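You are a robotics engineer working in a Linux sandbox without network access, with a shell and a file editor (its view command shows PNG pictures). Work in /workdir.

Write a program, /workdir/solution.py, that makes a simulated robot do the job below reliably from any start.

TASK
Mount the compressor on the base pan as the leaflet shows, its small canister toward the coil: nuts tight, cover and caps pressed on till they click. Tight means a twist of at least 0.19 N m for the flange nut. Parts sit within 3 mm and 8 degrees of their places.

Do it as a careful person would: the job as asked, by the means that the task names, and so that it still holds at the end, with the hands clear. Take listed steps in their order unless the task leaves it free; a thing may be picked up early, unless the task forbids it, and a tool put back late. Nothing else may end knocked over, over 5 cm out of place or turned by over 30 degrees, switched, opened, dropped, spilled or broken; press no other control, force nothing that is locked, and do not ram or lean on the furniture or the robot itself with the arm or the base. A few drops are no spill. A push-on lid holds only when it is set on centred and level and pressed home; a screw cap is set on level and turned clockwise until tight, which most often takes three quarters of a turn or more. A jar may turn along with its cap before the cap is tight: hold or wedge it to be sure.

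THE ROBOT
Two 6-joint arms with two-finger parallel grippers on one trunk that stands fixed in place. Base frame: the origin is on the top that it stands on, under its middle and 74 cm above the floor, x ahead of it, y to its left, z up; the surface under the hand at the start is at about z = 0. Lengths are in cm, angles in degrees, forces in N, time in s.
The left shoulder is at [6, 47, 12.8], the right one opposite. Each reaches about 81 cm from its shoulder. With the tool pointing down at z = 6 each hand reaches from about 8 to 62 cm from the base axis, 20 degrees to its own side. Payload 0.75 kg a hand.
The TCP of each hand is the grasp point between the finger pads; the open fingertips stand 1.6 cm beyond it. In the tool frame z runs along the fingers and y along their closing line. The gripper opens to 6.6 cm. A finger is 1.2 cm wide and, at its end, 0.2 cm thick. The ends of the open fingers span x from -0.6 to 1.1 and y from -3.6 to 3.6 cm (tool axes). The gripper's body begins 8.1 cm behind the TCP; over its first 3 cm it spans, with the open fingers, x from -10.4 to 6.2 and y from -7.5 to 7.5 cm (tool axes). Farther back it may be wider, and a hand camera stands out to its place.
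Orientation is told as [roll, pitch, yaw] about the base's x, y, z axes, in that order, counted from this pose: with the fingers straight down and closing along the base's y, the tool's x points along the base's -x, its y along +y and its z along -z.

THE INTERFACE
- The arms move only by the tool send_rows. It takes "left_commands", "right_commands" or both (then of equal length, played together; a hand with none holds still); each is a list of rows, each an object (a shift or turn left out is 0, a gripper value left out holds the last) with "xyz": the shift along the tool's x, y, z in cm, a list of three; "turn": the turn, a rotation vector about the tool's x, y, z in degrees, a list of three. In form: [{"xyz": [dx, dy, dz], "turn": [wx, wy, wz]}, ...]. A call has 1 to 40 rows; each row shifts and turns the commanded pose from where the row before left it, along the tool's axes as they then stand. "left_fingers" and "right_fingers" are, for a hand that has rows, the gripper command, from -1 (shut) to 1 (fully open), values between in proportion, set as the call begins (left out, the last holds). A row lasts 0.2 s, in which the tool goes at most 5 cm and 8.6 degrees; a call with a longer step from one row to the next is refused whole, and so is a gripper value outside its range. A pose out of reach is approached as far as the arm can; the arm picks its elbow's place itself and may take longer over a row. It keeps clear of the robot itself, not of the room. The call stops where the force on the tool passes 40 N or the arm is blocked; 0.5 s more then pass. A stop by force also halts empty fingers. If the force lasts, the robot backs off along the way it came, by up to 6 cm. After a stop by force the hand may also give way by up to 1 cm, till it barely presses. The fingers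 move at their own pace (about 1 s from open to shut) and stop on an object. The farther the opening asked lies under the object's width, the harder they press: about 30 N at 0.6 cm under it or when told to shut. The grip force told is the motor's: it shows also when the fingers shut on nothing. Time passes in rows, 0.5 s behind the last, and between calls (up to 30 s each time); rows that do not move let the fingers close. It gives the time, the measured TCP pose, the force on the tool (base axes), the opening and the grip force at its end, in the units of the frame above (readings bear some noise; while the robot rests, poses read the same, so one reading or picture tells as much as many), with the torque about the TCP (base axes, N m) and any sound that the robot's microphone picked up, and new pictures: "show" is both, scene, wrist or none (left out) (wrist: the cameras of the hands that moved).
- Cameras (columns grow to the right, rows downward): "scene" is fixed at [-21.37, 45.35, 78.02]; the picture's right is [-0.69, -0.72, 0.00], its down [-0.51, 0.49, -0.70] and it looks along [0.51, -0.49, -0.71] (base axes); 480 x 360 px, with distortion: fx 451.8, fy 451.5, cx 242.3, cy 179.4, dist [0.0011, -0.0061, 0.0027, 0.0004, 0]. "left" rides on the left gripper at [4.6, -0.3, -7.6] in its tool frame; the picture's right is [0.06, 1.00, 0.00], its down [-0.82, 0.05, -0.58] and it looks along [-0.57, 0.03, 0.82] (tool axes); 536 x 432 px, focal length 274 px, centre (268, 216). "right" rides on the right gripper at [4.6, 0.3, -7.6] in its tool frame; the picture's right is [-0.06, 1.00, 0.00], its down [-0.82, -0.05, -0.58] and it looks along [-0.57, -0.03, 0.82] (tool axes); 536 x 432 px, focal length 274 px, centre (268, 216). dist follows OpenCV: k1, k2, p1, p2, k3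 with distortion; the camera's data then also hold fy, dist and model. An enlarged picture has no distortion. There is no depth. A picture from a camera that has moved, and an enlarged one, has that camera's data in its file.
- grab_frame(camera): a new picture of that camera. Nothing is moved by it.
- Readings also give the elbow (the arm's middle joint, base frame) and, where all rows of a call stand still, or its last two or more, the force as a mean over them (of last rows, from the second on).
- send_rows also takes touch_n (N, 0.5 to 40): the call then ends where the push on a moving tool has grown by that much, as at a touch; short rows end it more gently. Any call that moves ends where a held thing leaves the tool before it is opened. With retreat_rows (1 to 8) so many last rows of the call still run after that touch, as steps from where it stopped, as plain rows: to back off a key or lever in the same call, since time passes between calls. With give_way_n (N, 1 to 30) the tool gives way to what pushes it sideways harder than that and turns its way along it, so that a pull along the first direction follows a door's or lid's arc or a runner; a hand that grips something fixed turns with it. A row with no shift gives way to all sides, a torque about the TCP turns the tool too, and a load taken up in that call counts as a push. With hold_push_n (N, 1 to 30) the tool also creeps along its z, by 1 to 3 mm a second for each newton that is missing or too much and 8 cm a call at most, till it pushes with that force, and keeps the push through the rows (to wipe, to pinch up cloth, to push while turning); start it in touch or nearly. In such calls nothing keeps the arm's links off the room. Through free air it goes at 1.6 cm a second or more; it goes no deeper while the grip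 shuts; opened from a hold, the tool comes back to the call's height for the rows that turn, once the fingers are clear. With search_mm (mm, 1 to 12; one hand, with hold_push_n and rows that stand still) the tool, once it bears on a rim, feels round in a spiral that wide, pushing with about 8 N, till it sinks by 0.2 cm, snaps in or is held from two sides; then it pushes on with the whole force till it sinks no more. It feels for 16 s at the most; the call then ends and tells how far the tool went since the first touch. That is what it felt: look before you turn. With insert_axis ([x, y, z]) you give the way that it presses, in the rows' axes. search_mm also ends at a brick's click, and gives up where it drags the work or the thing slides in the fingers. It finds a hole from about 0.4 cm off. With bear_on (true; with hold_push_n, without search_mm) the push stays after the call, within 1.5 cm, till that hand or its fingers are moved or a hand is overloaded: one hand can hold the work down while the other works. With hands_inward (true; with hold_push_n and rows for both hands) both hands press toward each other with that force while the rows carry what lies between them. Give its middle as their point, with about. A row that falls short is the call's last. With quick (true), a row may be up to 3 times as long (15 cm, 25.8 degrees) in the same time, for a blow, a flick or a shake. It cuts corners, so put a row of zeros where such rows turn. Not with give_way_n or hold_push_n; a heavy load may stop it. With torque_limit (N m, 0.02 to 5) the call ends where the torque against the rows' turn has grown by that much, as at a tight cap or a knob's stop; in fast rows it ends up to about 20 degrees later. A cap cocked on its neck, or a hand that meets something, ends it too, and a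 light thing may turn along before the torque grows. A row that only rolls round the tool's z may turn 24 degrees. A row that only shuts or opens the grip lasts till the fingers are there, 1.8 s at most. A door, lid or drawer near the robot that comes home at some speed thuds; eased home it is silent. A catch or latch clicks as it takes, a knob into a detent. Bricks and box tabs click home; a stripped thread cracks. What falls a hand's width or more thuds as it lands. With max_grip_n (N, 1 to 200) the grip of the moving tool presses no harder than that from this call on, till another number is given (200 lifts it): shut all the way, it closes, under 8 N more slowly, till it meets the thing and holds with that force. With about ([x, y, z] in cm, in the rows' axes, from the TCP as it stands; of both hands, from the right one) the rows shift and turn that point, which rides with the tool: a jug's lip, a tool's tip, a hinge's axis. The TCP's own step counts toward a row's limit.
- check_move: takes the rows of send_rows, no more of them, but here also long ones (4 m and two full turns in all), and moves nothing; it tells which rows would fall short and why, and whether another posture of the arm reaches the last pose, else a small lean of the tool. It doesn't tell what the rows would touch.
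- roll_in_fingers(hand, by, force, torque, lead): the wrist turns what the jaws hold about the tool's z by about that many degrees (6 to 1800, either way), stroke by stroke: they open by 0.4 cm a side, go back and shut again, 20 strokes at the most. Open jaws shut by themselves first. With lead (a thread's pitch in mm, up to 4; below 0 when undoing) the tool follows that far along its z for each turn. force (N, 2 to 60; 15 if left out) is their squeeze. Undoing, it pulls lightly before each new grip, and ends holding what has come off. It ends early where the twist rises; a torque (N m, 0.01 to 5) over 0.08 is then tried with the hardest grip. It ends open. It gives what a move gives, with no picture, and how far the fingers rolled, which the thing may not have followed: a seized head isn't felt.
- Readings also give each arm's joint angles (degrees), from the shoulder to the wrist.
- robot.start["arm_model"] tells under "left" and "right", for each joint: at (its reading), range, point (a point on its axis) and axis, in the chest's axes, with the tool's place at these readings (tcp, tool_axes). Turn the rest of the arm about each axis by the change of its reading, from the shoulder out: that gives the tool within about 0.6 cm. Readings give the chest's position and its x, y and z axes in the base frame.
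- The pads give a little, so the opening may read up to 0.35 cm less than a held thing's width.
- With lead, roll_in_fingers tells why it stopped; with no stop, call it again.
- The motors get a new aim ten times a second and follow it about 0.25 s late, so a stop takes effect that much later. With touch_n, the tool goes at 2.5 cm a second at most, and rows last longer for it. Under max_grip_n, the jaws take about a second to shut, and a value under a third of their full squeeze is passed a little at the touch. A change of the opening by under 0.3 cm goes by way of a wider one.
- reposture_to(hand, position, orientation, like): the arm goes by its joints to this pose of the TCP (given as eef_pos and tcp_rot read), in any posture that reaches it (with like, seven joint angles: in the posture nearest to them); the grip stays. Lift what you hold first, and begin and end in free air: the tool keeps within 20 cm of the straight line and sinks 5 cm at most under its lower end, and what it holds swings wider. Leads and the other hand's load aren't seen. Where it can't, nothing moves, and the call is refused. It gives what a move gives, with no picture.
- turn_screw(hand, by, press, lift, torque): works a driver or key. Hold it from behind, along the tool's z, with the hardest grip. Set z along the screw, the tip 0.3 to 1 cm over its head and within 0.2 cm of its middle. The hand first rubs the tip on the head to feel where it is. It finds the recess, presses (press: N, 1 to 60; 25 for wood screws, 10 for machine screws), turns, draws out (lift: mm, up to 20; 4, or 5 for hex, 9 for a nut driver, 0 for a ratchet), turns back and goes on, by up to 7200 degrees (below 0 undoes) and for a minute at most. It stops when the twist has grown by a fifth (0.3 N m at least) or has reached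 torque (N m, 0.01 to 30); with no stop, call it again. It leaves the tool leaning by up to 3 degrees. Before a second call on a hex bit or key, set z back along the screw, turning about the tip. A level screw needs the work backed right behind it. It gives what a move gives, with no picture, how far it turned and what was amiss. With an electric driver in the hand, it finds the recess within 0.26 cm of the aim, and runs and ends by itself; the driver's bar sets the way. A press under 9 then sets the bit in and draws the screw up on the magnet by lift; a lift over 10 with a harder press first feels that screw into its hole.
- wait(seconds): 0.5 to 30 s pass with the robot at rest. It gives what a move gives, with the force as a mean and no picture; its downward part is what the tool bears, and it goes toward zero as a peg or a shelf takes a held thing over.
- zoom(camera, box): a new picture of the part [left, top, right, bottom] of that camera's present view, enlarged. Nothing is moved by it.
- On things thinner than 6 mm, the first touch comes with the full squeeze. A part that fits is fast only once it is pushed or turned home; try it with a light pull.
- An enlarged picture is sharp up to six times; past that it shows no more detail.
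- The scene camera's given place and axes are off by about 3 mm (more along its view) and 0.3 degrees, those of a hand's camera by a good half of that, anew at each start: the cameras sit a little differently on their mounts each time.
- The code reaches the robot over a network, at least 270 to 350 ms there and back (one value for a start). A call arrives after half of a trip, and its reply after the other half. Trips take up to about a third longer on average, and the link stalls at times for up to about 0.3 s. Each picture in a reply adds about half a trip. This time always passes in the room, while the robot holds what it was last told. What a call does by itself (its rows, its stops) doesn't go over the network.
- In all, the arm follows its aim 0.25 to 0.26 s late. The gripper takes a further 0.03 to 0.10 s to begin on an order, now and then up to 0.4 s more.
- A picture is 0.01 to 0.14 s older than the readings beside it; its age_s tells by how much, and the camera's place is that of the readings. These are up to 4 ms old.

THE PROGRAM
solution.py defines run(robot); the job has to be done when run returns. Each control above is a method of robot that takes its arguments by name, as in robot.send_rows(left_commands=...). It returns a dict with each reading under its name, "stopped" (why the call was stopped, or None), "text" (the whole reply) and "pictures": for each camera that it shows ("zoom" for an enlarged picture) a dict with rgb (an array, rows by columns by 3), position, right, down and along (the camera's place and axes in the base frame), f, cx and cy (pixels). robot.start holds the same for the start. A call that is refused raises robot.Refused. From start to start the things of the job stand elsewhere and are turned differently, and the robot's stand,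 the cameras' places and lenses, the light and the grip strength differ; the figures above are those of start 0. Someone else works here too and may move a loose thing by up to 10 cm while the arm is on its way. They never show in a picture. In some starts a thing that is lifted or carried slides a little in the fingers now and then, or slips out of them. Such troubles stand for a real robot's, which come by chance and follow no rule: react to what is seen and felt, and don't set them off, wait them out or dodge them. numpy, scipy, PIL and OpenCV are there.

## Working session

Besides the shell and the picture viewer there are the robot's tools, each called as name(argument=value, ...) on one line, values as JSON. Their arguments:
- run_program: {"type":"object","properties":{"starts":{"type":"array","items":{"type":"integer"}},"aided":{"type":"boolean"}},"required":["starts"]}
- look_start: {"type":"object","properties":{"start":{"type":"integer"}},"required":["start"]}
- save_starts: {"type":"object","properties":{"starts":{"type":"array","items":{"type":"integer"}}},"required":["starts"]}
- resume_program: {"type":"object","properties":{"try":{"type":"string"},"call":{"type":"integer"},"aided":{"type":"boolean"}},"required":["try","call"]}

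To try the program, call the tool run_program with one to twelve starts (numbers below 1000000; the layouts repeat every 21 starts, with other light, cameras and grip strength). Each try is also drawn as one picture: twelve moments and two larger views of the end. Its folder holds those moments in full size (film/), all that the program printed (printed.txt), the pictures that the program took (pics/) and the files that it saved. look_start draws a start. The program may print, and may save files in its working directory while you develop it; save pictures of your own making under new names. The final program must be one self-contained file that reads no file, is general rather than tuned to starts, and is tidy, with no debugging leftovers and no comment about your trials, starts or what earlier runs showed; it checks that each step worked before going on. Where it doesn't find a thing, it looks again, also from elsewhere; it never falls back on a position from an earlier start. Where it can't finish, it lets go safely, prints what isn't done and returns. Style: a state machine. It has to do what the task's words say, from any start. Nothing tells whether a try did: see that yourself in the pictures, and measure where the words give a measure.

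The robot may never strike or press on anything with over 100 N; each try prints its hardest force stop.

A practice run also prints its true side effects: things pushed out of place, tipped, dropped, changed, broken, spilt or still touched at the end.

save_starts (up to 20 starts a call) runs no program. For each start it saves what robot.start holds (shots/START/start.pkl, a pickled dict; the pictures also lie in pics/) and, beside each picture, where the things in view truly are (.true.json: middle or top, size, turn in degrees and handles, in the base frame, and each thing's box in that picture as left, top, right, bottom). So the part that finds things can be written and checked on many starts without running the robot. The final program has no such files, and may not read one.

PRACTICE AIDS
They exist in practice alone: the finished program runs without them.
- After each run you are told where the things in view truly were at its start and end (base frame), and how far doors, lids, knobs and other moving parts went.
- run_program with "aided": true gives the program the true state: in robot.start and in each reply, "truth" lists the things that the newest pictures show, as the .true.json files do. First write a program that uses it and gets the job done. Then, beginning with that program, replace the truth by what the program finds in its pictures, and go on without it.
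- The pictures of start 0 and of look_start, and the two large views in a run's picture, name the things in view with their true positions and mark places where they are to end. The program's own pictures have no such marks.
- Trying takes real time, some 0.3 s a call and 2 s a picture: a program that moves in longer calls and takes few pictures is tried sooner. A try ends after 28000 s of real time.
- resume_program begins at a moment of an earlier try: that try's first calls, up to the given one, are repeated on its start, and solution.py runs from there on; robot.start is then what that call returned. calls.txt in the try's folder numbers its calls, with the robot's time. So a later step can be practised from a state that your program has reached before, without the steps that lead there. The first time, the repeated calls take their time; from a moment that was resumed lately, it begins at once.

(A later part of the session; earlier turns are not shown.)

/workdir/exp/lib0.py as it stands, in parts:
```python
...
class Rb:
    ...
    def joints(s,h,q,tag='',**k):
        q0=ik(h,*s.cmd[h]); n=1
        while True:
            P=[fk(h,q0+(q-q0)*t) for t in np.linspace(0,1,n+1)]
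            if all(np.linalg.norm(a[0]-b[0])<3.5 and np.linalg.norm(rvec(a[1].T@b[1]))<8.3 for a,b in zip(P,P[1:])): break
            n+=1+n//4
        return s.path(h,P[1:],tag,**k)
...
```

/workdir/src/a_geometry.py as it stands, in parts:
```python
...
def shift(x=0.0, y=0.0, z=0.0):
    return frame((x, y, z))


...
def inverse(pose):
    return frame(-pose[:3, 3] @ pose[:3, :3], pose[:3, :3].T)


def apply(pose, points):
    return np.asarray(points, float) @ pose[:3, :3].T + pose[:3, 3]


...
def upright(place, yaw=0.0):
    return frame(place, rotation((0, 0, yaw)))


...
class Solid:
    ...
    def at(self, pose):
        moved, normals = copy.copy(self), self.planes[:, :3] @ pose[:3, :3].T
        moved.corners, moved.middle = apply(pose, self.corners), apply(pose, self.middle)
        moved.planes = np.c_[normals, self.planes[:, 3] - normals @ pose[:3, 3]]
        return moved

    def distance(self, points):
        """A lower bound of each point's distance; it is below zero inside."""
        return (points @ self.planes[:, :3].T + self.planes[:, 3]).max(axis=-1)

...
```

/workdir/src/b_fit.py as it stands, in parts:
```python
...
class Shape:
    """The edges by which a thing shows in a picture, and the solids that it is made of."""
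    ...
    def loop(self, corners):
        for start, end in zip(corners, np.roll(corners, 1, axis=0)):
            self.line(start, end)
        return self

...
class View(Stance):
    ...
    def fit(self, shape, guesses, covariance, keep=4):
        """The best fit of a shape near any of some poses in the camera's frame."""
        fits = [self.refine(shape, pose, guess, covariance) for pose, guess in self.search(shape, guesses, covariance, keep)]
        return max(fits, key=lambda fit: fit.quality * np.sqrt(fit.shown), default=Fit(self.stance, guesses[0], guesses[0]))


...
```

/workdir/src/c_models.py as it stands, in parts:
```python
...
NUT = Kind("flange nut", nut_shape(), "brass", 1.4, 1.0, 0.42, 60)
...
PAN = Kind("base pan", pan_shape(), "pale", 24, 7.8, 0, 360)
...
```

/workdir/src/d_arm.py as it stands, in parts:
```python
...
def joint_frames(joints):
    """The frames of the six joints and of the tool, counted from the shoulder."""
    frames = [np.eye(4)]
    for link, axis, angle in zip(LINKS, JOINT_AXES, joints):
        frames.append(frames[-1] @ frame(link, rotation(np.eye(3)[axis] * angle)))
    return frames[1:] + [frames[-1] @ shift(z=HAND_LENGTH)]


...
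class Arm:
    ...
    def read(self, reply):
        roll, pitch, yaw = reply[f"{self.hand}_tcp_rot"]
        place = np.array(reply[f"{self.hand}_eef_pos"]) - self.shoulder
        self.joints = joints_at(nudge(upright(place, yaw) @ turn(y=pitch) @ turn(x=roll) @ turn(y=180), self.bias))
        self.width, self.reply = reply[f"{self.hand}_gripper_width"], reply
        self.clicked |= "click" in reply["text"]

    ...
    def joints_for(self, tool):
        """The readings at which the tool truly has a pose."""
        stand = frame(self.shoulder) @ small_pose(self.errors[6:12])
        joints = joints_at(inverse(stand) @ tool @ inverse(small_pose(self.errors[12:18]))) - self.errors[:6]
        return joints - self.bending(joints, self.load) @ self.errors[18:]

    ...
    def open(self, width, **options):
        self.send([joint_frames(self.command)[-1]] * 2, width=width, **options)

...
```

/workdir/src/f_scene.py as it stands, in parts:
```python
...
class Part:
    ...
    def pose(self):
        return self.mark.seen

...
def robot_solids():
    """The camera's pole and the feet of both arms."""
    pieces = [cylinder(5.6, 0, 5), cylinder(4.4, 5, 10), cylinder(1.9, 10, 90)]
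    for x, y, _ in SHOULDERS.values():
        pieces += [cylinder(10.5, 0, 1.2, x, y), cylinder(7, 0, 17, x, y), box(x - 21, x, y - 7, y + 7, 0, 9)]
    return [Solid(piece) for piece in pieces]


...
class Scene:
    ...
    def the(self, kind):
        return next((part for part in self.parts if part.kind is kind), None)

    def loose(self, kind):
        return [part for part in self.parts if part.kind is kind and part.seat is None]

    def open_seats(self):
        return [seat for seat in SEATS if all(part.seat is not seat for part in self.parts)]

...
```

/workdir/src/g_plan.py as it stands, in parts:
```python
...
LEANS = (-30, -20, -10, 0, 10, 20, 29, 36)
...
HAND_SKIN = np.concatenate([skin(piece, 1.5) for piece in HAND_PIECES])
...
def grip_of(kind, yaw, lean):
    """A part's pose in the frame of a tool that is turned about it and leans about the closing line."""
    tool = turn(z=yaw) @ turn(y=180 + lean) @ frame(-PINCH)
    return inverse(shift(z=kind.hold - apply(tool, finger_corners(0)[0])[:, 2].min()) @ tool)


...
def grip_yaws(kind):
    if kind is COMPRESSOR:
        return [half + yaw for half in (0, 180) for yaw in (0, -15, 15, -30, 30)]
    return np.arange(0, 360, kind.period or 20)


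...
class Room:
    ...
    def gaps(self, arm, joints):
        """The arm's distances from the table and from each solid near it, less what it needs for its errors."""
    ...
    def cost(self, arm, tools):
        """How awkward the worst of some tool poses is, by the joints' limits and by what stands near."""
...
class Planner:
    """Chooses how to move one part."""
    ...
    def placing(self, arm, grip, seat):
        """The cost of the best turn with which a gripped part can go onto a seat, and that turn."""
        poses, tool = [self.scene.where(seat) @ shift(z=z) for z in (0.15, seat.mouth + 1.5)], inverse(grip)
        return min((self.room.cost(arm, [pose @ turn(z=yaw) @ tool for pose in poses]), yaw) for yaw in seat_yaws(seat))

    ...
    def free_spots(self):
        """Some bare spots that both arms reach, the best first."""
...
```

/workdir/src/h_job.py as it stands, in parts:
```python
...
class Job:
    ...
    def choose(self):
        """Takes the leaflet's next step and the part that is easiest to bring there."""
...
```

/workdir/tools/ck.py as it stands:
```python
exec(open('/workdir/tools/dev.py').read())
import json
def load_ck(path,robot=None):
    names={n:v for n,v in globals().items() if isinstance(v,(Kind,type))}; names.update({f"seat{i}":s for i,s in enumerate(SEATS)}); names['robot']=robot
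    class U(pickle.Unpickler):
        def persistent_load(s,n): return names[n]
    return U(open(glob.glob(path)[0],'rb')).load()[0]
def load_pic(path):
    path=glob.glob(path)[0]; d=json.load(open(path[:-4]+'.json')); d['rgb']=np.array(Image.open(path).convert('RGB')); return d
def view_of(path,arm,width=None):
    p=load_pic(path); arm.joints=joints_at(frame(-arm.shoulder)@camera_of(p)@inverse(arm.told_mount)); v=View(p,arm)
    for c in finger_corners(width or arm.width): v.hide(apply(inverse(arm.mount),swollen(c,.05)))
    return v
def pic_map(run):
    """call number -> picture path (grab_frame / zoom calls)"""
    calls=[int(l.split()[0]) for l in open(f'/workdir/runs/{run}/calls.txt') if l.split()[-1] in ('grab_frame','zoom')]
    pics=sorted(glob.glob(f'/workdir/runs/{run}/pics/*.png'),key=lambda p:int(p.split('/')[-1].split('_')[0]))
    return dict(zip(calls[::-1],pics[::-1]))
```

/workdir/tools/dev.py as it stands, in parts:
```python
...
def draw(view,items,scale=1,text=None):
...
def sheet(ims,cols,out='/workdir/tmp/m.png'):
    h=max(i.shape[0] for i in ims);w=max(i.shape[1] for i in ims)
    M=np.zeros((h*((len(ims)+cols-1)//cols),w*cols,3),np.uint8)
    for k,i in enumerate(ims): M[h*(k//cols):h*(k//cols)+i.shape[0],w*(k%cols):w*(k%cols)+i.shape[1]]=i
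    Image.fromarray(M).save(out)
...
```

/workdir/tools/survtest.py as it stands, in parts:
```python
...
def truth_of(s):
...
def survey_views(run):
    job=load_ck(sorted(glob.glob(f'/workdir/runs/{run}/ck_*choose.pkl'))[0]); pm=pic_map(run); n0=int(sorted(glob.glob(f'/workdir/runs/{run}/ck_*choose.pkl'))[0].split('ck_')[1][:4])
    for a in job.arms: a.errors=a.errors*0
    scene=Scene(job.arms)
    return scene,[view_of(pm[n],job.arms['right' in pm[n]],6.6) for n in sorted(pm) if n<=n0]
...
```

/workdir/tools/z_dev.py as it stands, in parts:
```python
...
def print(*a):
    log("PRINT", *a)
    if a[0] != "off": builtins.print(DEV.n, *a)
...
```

```bash
cd /workdir && grep -h "^17[67] " runs/040_start2/moves.txt | sed -E 's/.* w//' ; cat runs/040*/moves.txt | grep "^[0-9]" | sed -E 's/.* g[0-9.]+ //' | sed -E 's/[0-9.]+/N/g' | sort | uniq -c | sort -rn | head -8 | cut -c1-250; ls runs/040_start3 | grep ck_04[89]; cat > tmp/v.py <<'E'
exec(open('/workdir/tools/ck.py').read())
job=load_ck('/workdir/runs/040_start2/ck_0177_recover*'); a=job.arm; print([f[:3,3].round(1) for f in joint_frames(a.joints)])
job=load_ck('/workdir/runs/040_start3/ck_0494_choose*'); p=job.scene.loose(NUT)[0]; P=Planner(job.scene,job.arms,p); print(p.pose[:3,3],P.free_spots())
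for arm in job.arms:
  for lean in LEANS:
    r=[]
    for yaw in grip_yaws(NUT):
        t=p.pose@inverse(grip_of(NUT,yaw,lean)); q=arm.joints_for(t); r.append(f"{P.room.cost(arm,[t,shift(z=3)@t]):.1f}/{q[2]:.0f}/{P.room.gaps(arm,q).min():.1f}")
    print(arm.hand,lean,*r,'%.1f'%P.placing(arm,grip_of(NUT,0,lean),job.scene.open_seats()[0])[0])
E
python3 tmp/v.py
```

```text
3.78 g0.1 None []
3.78 g0.0 None []
   5345 None []
      2 None ['heard: snap']
      1 stopped in row N (left hand): the held thing left the tool; the commanded pose is now the measured one ['heard: thud', 'stopped in row N (left hand): the held thing left the tool; the commanded pose is now the measured one']
      1 None ['heard: pop']
ck_0484_approach.pkl
ck_0484_choose.pkl
ck_0491_recover.pkl
ck_0494_choose.pkl
ck_0494_recover.pkl
ck_0497_choose.pkl
ck_0497_recover.pkl
[array([0., 0., 0.]), array([0., 0., 0.]), array([-2. , -1.7, 30.5]), array([12.4, 10.7,  7.2]), array([12.4, 10.7,  7.2]), array([12.4, 10.7,  7.2]), array([ 19.8,   5.5, -10.5])]
[44.554 -0.077 -0.019] [array([13., -2.,  0.]), array([13.,  3.,  0.]), array([ 9., -5.,  0.])]
left -30 inf/21/-1.5 inf/21/-1.6 inf/21/-1.5 inf/21/0.1 inf/72/-1.4 inf/69/-1.5 inf
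left -20 inf/21/-1.5 inf/21/-1.6 inf/21/-1.5 inf/21/-0.6 inf/59/-1.3 inf/56/-1.5 inf
left -10 inf/21/-1.4 inf/21/-1.5 inf/21/-1.5 inf/21/-1.0 inf/40/-1.1 inf/38/-0.8 inf
left 0 inf/21/-1.4 inf/21/-1.5 inf/21/-1.3 inf/21/-1.5 inf/21/-1.4 inf/21/-0.9 inf
left 10 inf/21/-0.9 inf/43/-1.2 inf/41/-1.5 inf/21/-1.5 inf/21/-1.5 inf/21/-1.6 inf
left 20 inf/21/-1.6 inf/61/-1.4 inf/58/-1.6 inf/21/-1.6 inf/21/-1.6 inf/21/-1.5 inf
left 29 inf/21/-3.2 inf/72/-1.6 inf/69/-1.7 inf/21/-1.5 inf/21/-1.9 inf/21/-1.5 inf
left 36 inf/21/-4.2 inf/79/-1.6 inf/76/-1.7 inf/21/-1.6 inf/21/-2.0 inf/21/-1.5 inf
right -30 inf/76/-1.6 inf/58/-0.3 inf/22/-1.4 inf/22/-1.6 inf/22/-1.6 inf/44/-1.5 1.6
right -20 inf/62/-1.6 inf/47/-0.5 inf/22/-1.1 inf/22/-1.6 inf/22/-1.6 inf/36/-1.5 1.9
right -10 inf/42/-1.6 inf/31/-0.8 inf/22/-1.2 inf/22/-1.4 inf/22/-1.5 inf/22/-0.9 inf
right 0 inf/22/-1.4 inf/22/-1.5 inf/22/-1.3 inf/22/-1.5 inf/22/-1.6 inf/22/-0.8 inf
right 10 inf/22/-1.4 inf/22/-1.6 inf/23/-1.5 inf/47/-1.5 inf/35/-0.6 inf/22/-0.9 inf
right 20 inf/22/-1.5 inf/22/-1.6 inf/37/-1.6 inf/65/-1.5 inf/50/-0.4 inf/22/-1.7 2.1
right 29 inf/22/-1.7 inf/22/-1.8 inf/44/-1.7 inf/77/-1.6 inf/58/-0.2 inf/22/-2.6 1.7
right 36 inf/22/-1.6 inf/22/-1.9 inf/48/-1.7 inf/85/-1.6 inf/64/-1.0 inf/22/-3.3 1.6
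```

```bash
cd /workdir && cat > tmp/v.py <<'E'
exec(open('/workdir/tools/ck.py').read())
job=load_ck('/workdir/runs/040_start3/ck_0494_choose*'); p=job.scene.loose(NUT)[0]; P=Planner(job.scene,job.arms,p)
for arm in job.arms:
  for lean in (-40,)+LEANS+(43,):
    r=[]
    for yaw in range(0,360,5):
        t=p.pose@inverse(grip_of(NUT,yaw,lean)); c=P.room.cost(arm,[t,shift(z=3)@t])
        if c<np.inf: r.append(f"{yaw}:{c:.1f}")
    if r: print(arm.hand,lean,*r)
R=[]; base=robot_solids()
for f in glob.glob('/workdir/runs/040_*/ck_*_carry.pkl')+glob.glob('/workdir/runs/040_start2/ck_01*_recover.pkl'):
    job=load_ck(f); a=job.arm; pts=apply(a.tool,HAND_SKIN); d=np.array([s.distance(pts) for s in base]); k,i=np.unravel_index(d.argmin(),d.shape)
    R.append((round(d.min(),1),f.split('runs/')[1][4:-4],int(k),HAND_SKIN[i].round(),(pts[i]-a.shoulder*(1,1,0)).round(),a.joints.round()))
for r in sorted(R,key=lambda r:r[0])[:14]: print(*r)
E
python3 tmp/v.py
```

```text
left -30 195:4.0
right -30 80:4.5
1.8 start2/ck_0404_carry 1 [ -3.   7. -11.] [ -0. -49.  11.] [-83.  27.  95.  17.  43. 125.]
1.8 start1/ck_0160_carry 1 [ 6.  2. -7.] [-1. 44. 11.] [78. 32. 86. 19. 74. 51.]
2.0 start0/ck_0105_carry 1 [-11.  -3. -11.] [-1. 43. 11.] [  81.   25.   96.  -13.   53. -117.]
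2.1 start7/ck_0185_carry 8 [ 6.  1. -7.] [ 1.  9. 11.] [ 79. -12. 151.   3.  61.  -3.]
2.1 start1/ck_0266_carry 1 [-11.   3. -13.] [ -0. -50.  11.] [-86.  51.  51.  12.  58. 155.]
2.2 start10/ck_0285_carry 0 [-11.  -3.  -9.] [ -1. -53.   7.] [-83.  41.  72.  15.  78.  61.]
2.3 start3/ck_0342_carry 1 [ 3. -8. -9.] [  1. -48.  11.] [-79.  41.  71.  -2.  88.  -8.]
2.5 start0/ck_0344_carry 1 [ -3.  -8. -12.] [ -1. -51.  12.] [-82.  48.  58.   8.  92.  40.]
2.7 start2/ck_0177_recover 7 [ -3.   8. -12.] [ 8.  5. 11.] [ 41. -16. 157. -43.  40. -65.]
2.8 start2/ck_0198_carry 7 [ -3.   8. -12.] [ 8.  5. 11.] [ 40. -15. 157. -43.  40. -65.]
2.8 start6/ck_0597_carry 1 [ 3.  8. -9.] [ 1. 46. 12.] [ 79.  22. 101.   3.  61.  52.]
2.8 start2/ck_0159_recover 7 [ -3.   8. -12.] [ 8.  5. 11.] [ 40. -16. 157. -42.  40. -65.]
3.0 start12/ck_0370_carry 1 [ -1.  -8. -10.] [  1. -47.  11.] [-79.  38.  75.   4.  88.   9.]
3.0 start4/ck_0156_carry 8 [ 6. -2. -7.] [ 3. 10. 11.] [ 80. -10. 148.  -1.  64.  -0.]
```

```bash
cd /workdir && cat > tmp/v.py <<'E'
import sys; sys.argv=sys.argv[:1]
exec(open('/workdir/tools/survtest.py').read())
out=[]
for p in sorted(glob.glob('/workdir/runs/04[01]_*')):
    job=load_ck(sorted(glob.glob(p+'/ck_*choose.pkl'))[0]); T=truth_of(int(p.split('start')[1])%21); t=[t for t in T if t['name']=='leaflet'][0]; pan=[t for t in T if t['name']=='base pan'][0]
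    off=(job.scene.the(PAN).pose[:3,3]-pan['centre'])*(1,1,0); s=job.scene.fixtures[9]; c=apply(inverse(upright(np.array(t['centre'])*(1,1,0),t['yaw']+90)),s.corners-off); c=c[np.argsort(c[:,0])[:2]]; c=c[np.argsort(c[:,1])]
    out.append(f"{p.split('start')[1]}:{c[0,0]+9.65:.1f},{c[1,0]+9.65:.1f},y{c[:,1].mean():.1f}")
print(*out)
job=load_ck('/workdir/runs/040_start3/ck_0494_choose*'); p=job.scene.loose(NUT)[0]; job.scene.fixtures[9]=job.scene.fixtures[9].at(shift(1.0)); P=Planner(job.scene,job.arms,p)
for arm in job.arms:
  for lean in LEANS:
    r=[]
    for yaw in range(0,360,5):
        t=p.pose@inverse(grip_of(NUT,yaw,lean)); c=P.room.cost(arm,[t,shift(z=3)@t])
        if c<np.inf: r.append(f"{yaw}:{c:.1f}")
    if r: print(arm.hand,lean,*r)
E
python3 tmp/v.py
```

```text
0:-0.9,0.6,y2.8 1:-0.2,-0.2,y1.8 10:-0.1,-0.1,y0.4 12:-0.1,-0.1,y-1.1 14:-0.4,-0.4,y0.1 2:0.5,-0.3,y-2.0 3:-0.0,0.8,y-0.7 4:1.1,-0.5,y0.1 5:0.0,-0.7,y-2.5 6:-0.9,0.6,y0.9 7:-0.1,-0.1,y-0.7 9:0.5,0.5,y-0.0 21:-1.0,0.5,y0.8 22:-0.1,-0.1,y0.5 23:1.2,0.4,y-1.6 24:0.0,0.8,y0.0 25:1.1,-0.5,y-0.6 26:0.0,-0.8,y-0.3 27:-1.0,0.5,y0.7 28:-2.4,2.2,y6.9 29:0.0,0.8,y1.0 30:0.4,0.4,y-0.1 31:0.3,0.3,y0.5 32:-0.6,1.7,y0.3
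left -30 195:2.9
left 20 15:5.8
right -30 80:3.2
```

```bash
cd /workdir && cat > tmp/v.py <<'E'
import sys; sys.argv=sys.argv[:1]
exec(open('/workdir/tools/survtest.py').read())
ims=[]
for run in ('040_start7','040_start3'):
    scene,views=survey_views(run); job=load_ck(sorted(glob.glob(f'/workdir/runs/{run}/ck_*choose.pkl'))[5]); T=truth_of(int(run.split('start')[1])%21); t=[t for t in T if t['name']=='leaflet'][0]; pan=[t for t in T if t['name']=='base pan'][0]
    off=(job.scene.the(PAN).pose[:3,3]-pan['centre'])*(1,1,0); pose=upright(np.array(t['centre'])*(1,1,0)+off,t['yaw']+90)@shift(-9.65)
    s=Shape(.5).loop(np.array([[0,-21,.1],[0,21,.1],[19.1,21,26.5],[19.1,-21,26.5]]))
    for k in (2,3,8):
        v=views[k]; v.arm.errors=job.arms[v.arm.hand=='right'].errors; ims.append(draw(v,[(s,inverse(v.camera)@pose)]))
sheet(ims,3)
E
python3 tmp/v.py
```

```text
(no output)
```

View /workdir/tmp/m.png

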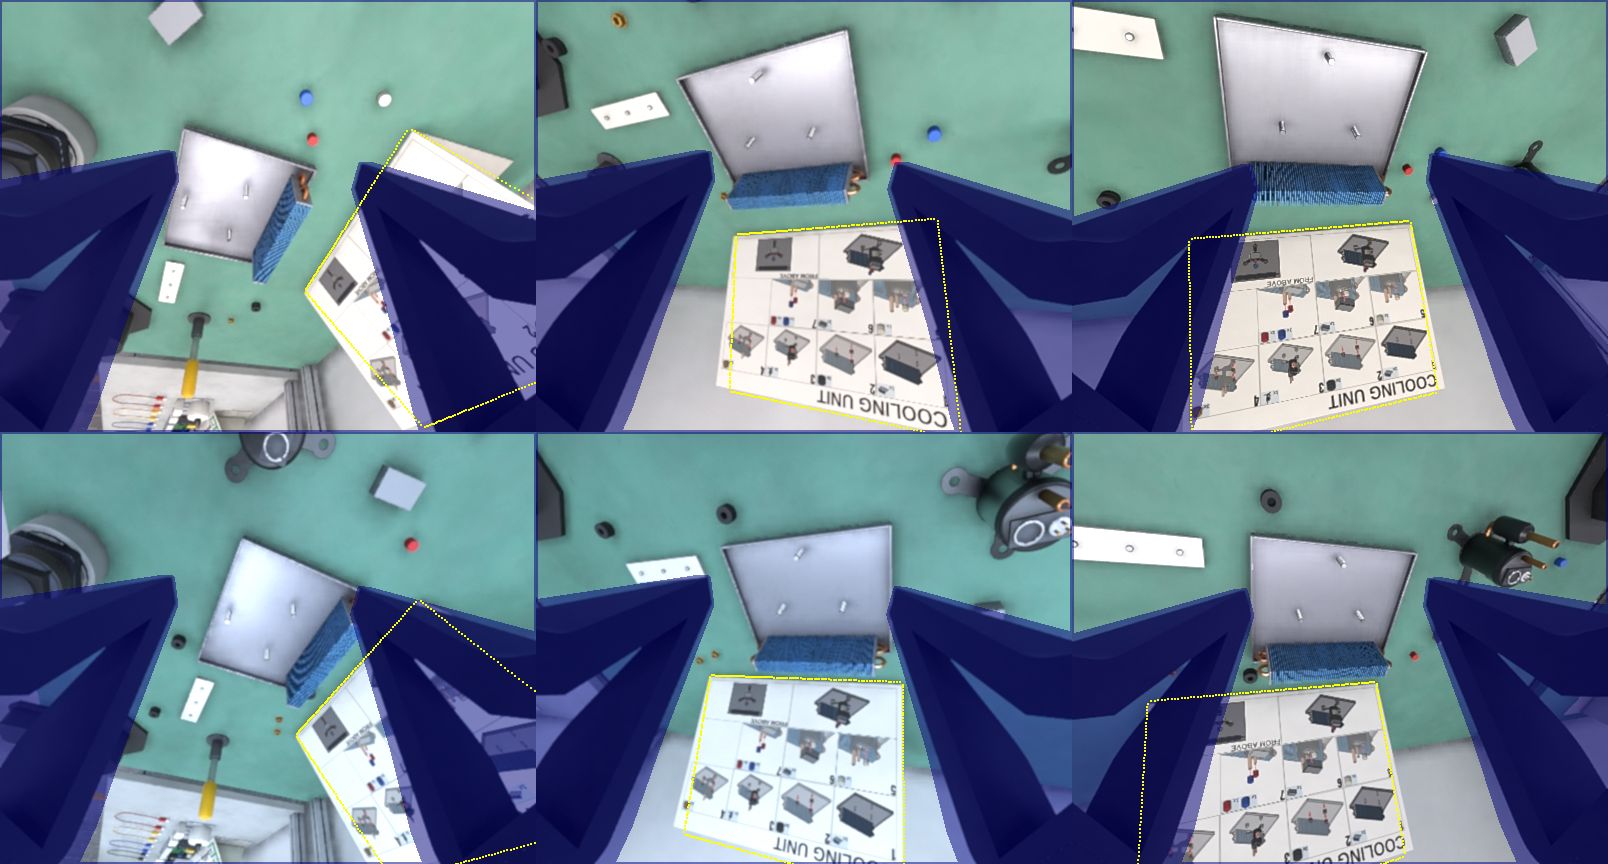

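```bash
cd /workdir && cat > tmp/v.py <<'E'
import sys; sys.argv=sys.argv[:1]
exec(open('/workdir/tools/survtest.py').read())
V=[]
for run in ('040_start7','040_start3'):
    scene,views=survey_views(run); job=load_ck(sorted(glob.glob(f'/workdir/runs/{run}/ck_*choose.pkl'))[5]); T=truth_of(int(run.split('start')[1])%21); t=[t for t in T if t['name']=='leaflet'][0]; pan=[t for t in T if t['name']=='base pan'][0]
    off=(job.scene.the(PAN).pose[:3,3]-pan['centre'])*(1,1,0); pose=upright(np.array(t['centre'])*(1,1,0)+off,t['yaw']+90)@shift(-9.65)
    for k in (2,3,8):
        v=views[k]; v.arm.errors=job.arms[v.arm.hand=='right'].errors; V.append((v,pose))
for run in (13,14,14.7,15.3,16,17):
    s=Shape(.5).loop(np.array([[0,-21,.1],[0,21,.1],[run,21,26.5],[run,-21,26.5]]))
    print(run,np.round([v.fit(s,[inverse(v.camera)@p],np.diag([.2,.2,.2,.3,.3,.3])**2).quality for v,p in V],2))
E
python3 tmp/v.py
```

```text
13 [0.62 0.79 0.79 0.69 0.79 0.78]
14 [0.7  0.87 0.91 0.86 0.87 0.99]
14.7 [0.93 0.99 0.99 1.   0.99 0.99]
15.3 [0.98 0.74 0.67 1.   0.66 0.99]
16 [0.63 0.73 0.79 1.   0.78 0.91]
17 [0.65 0.47 0.69 0.69 0.5  0.66]
```

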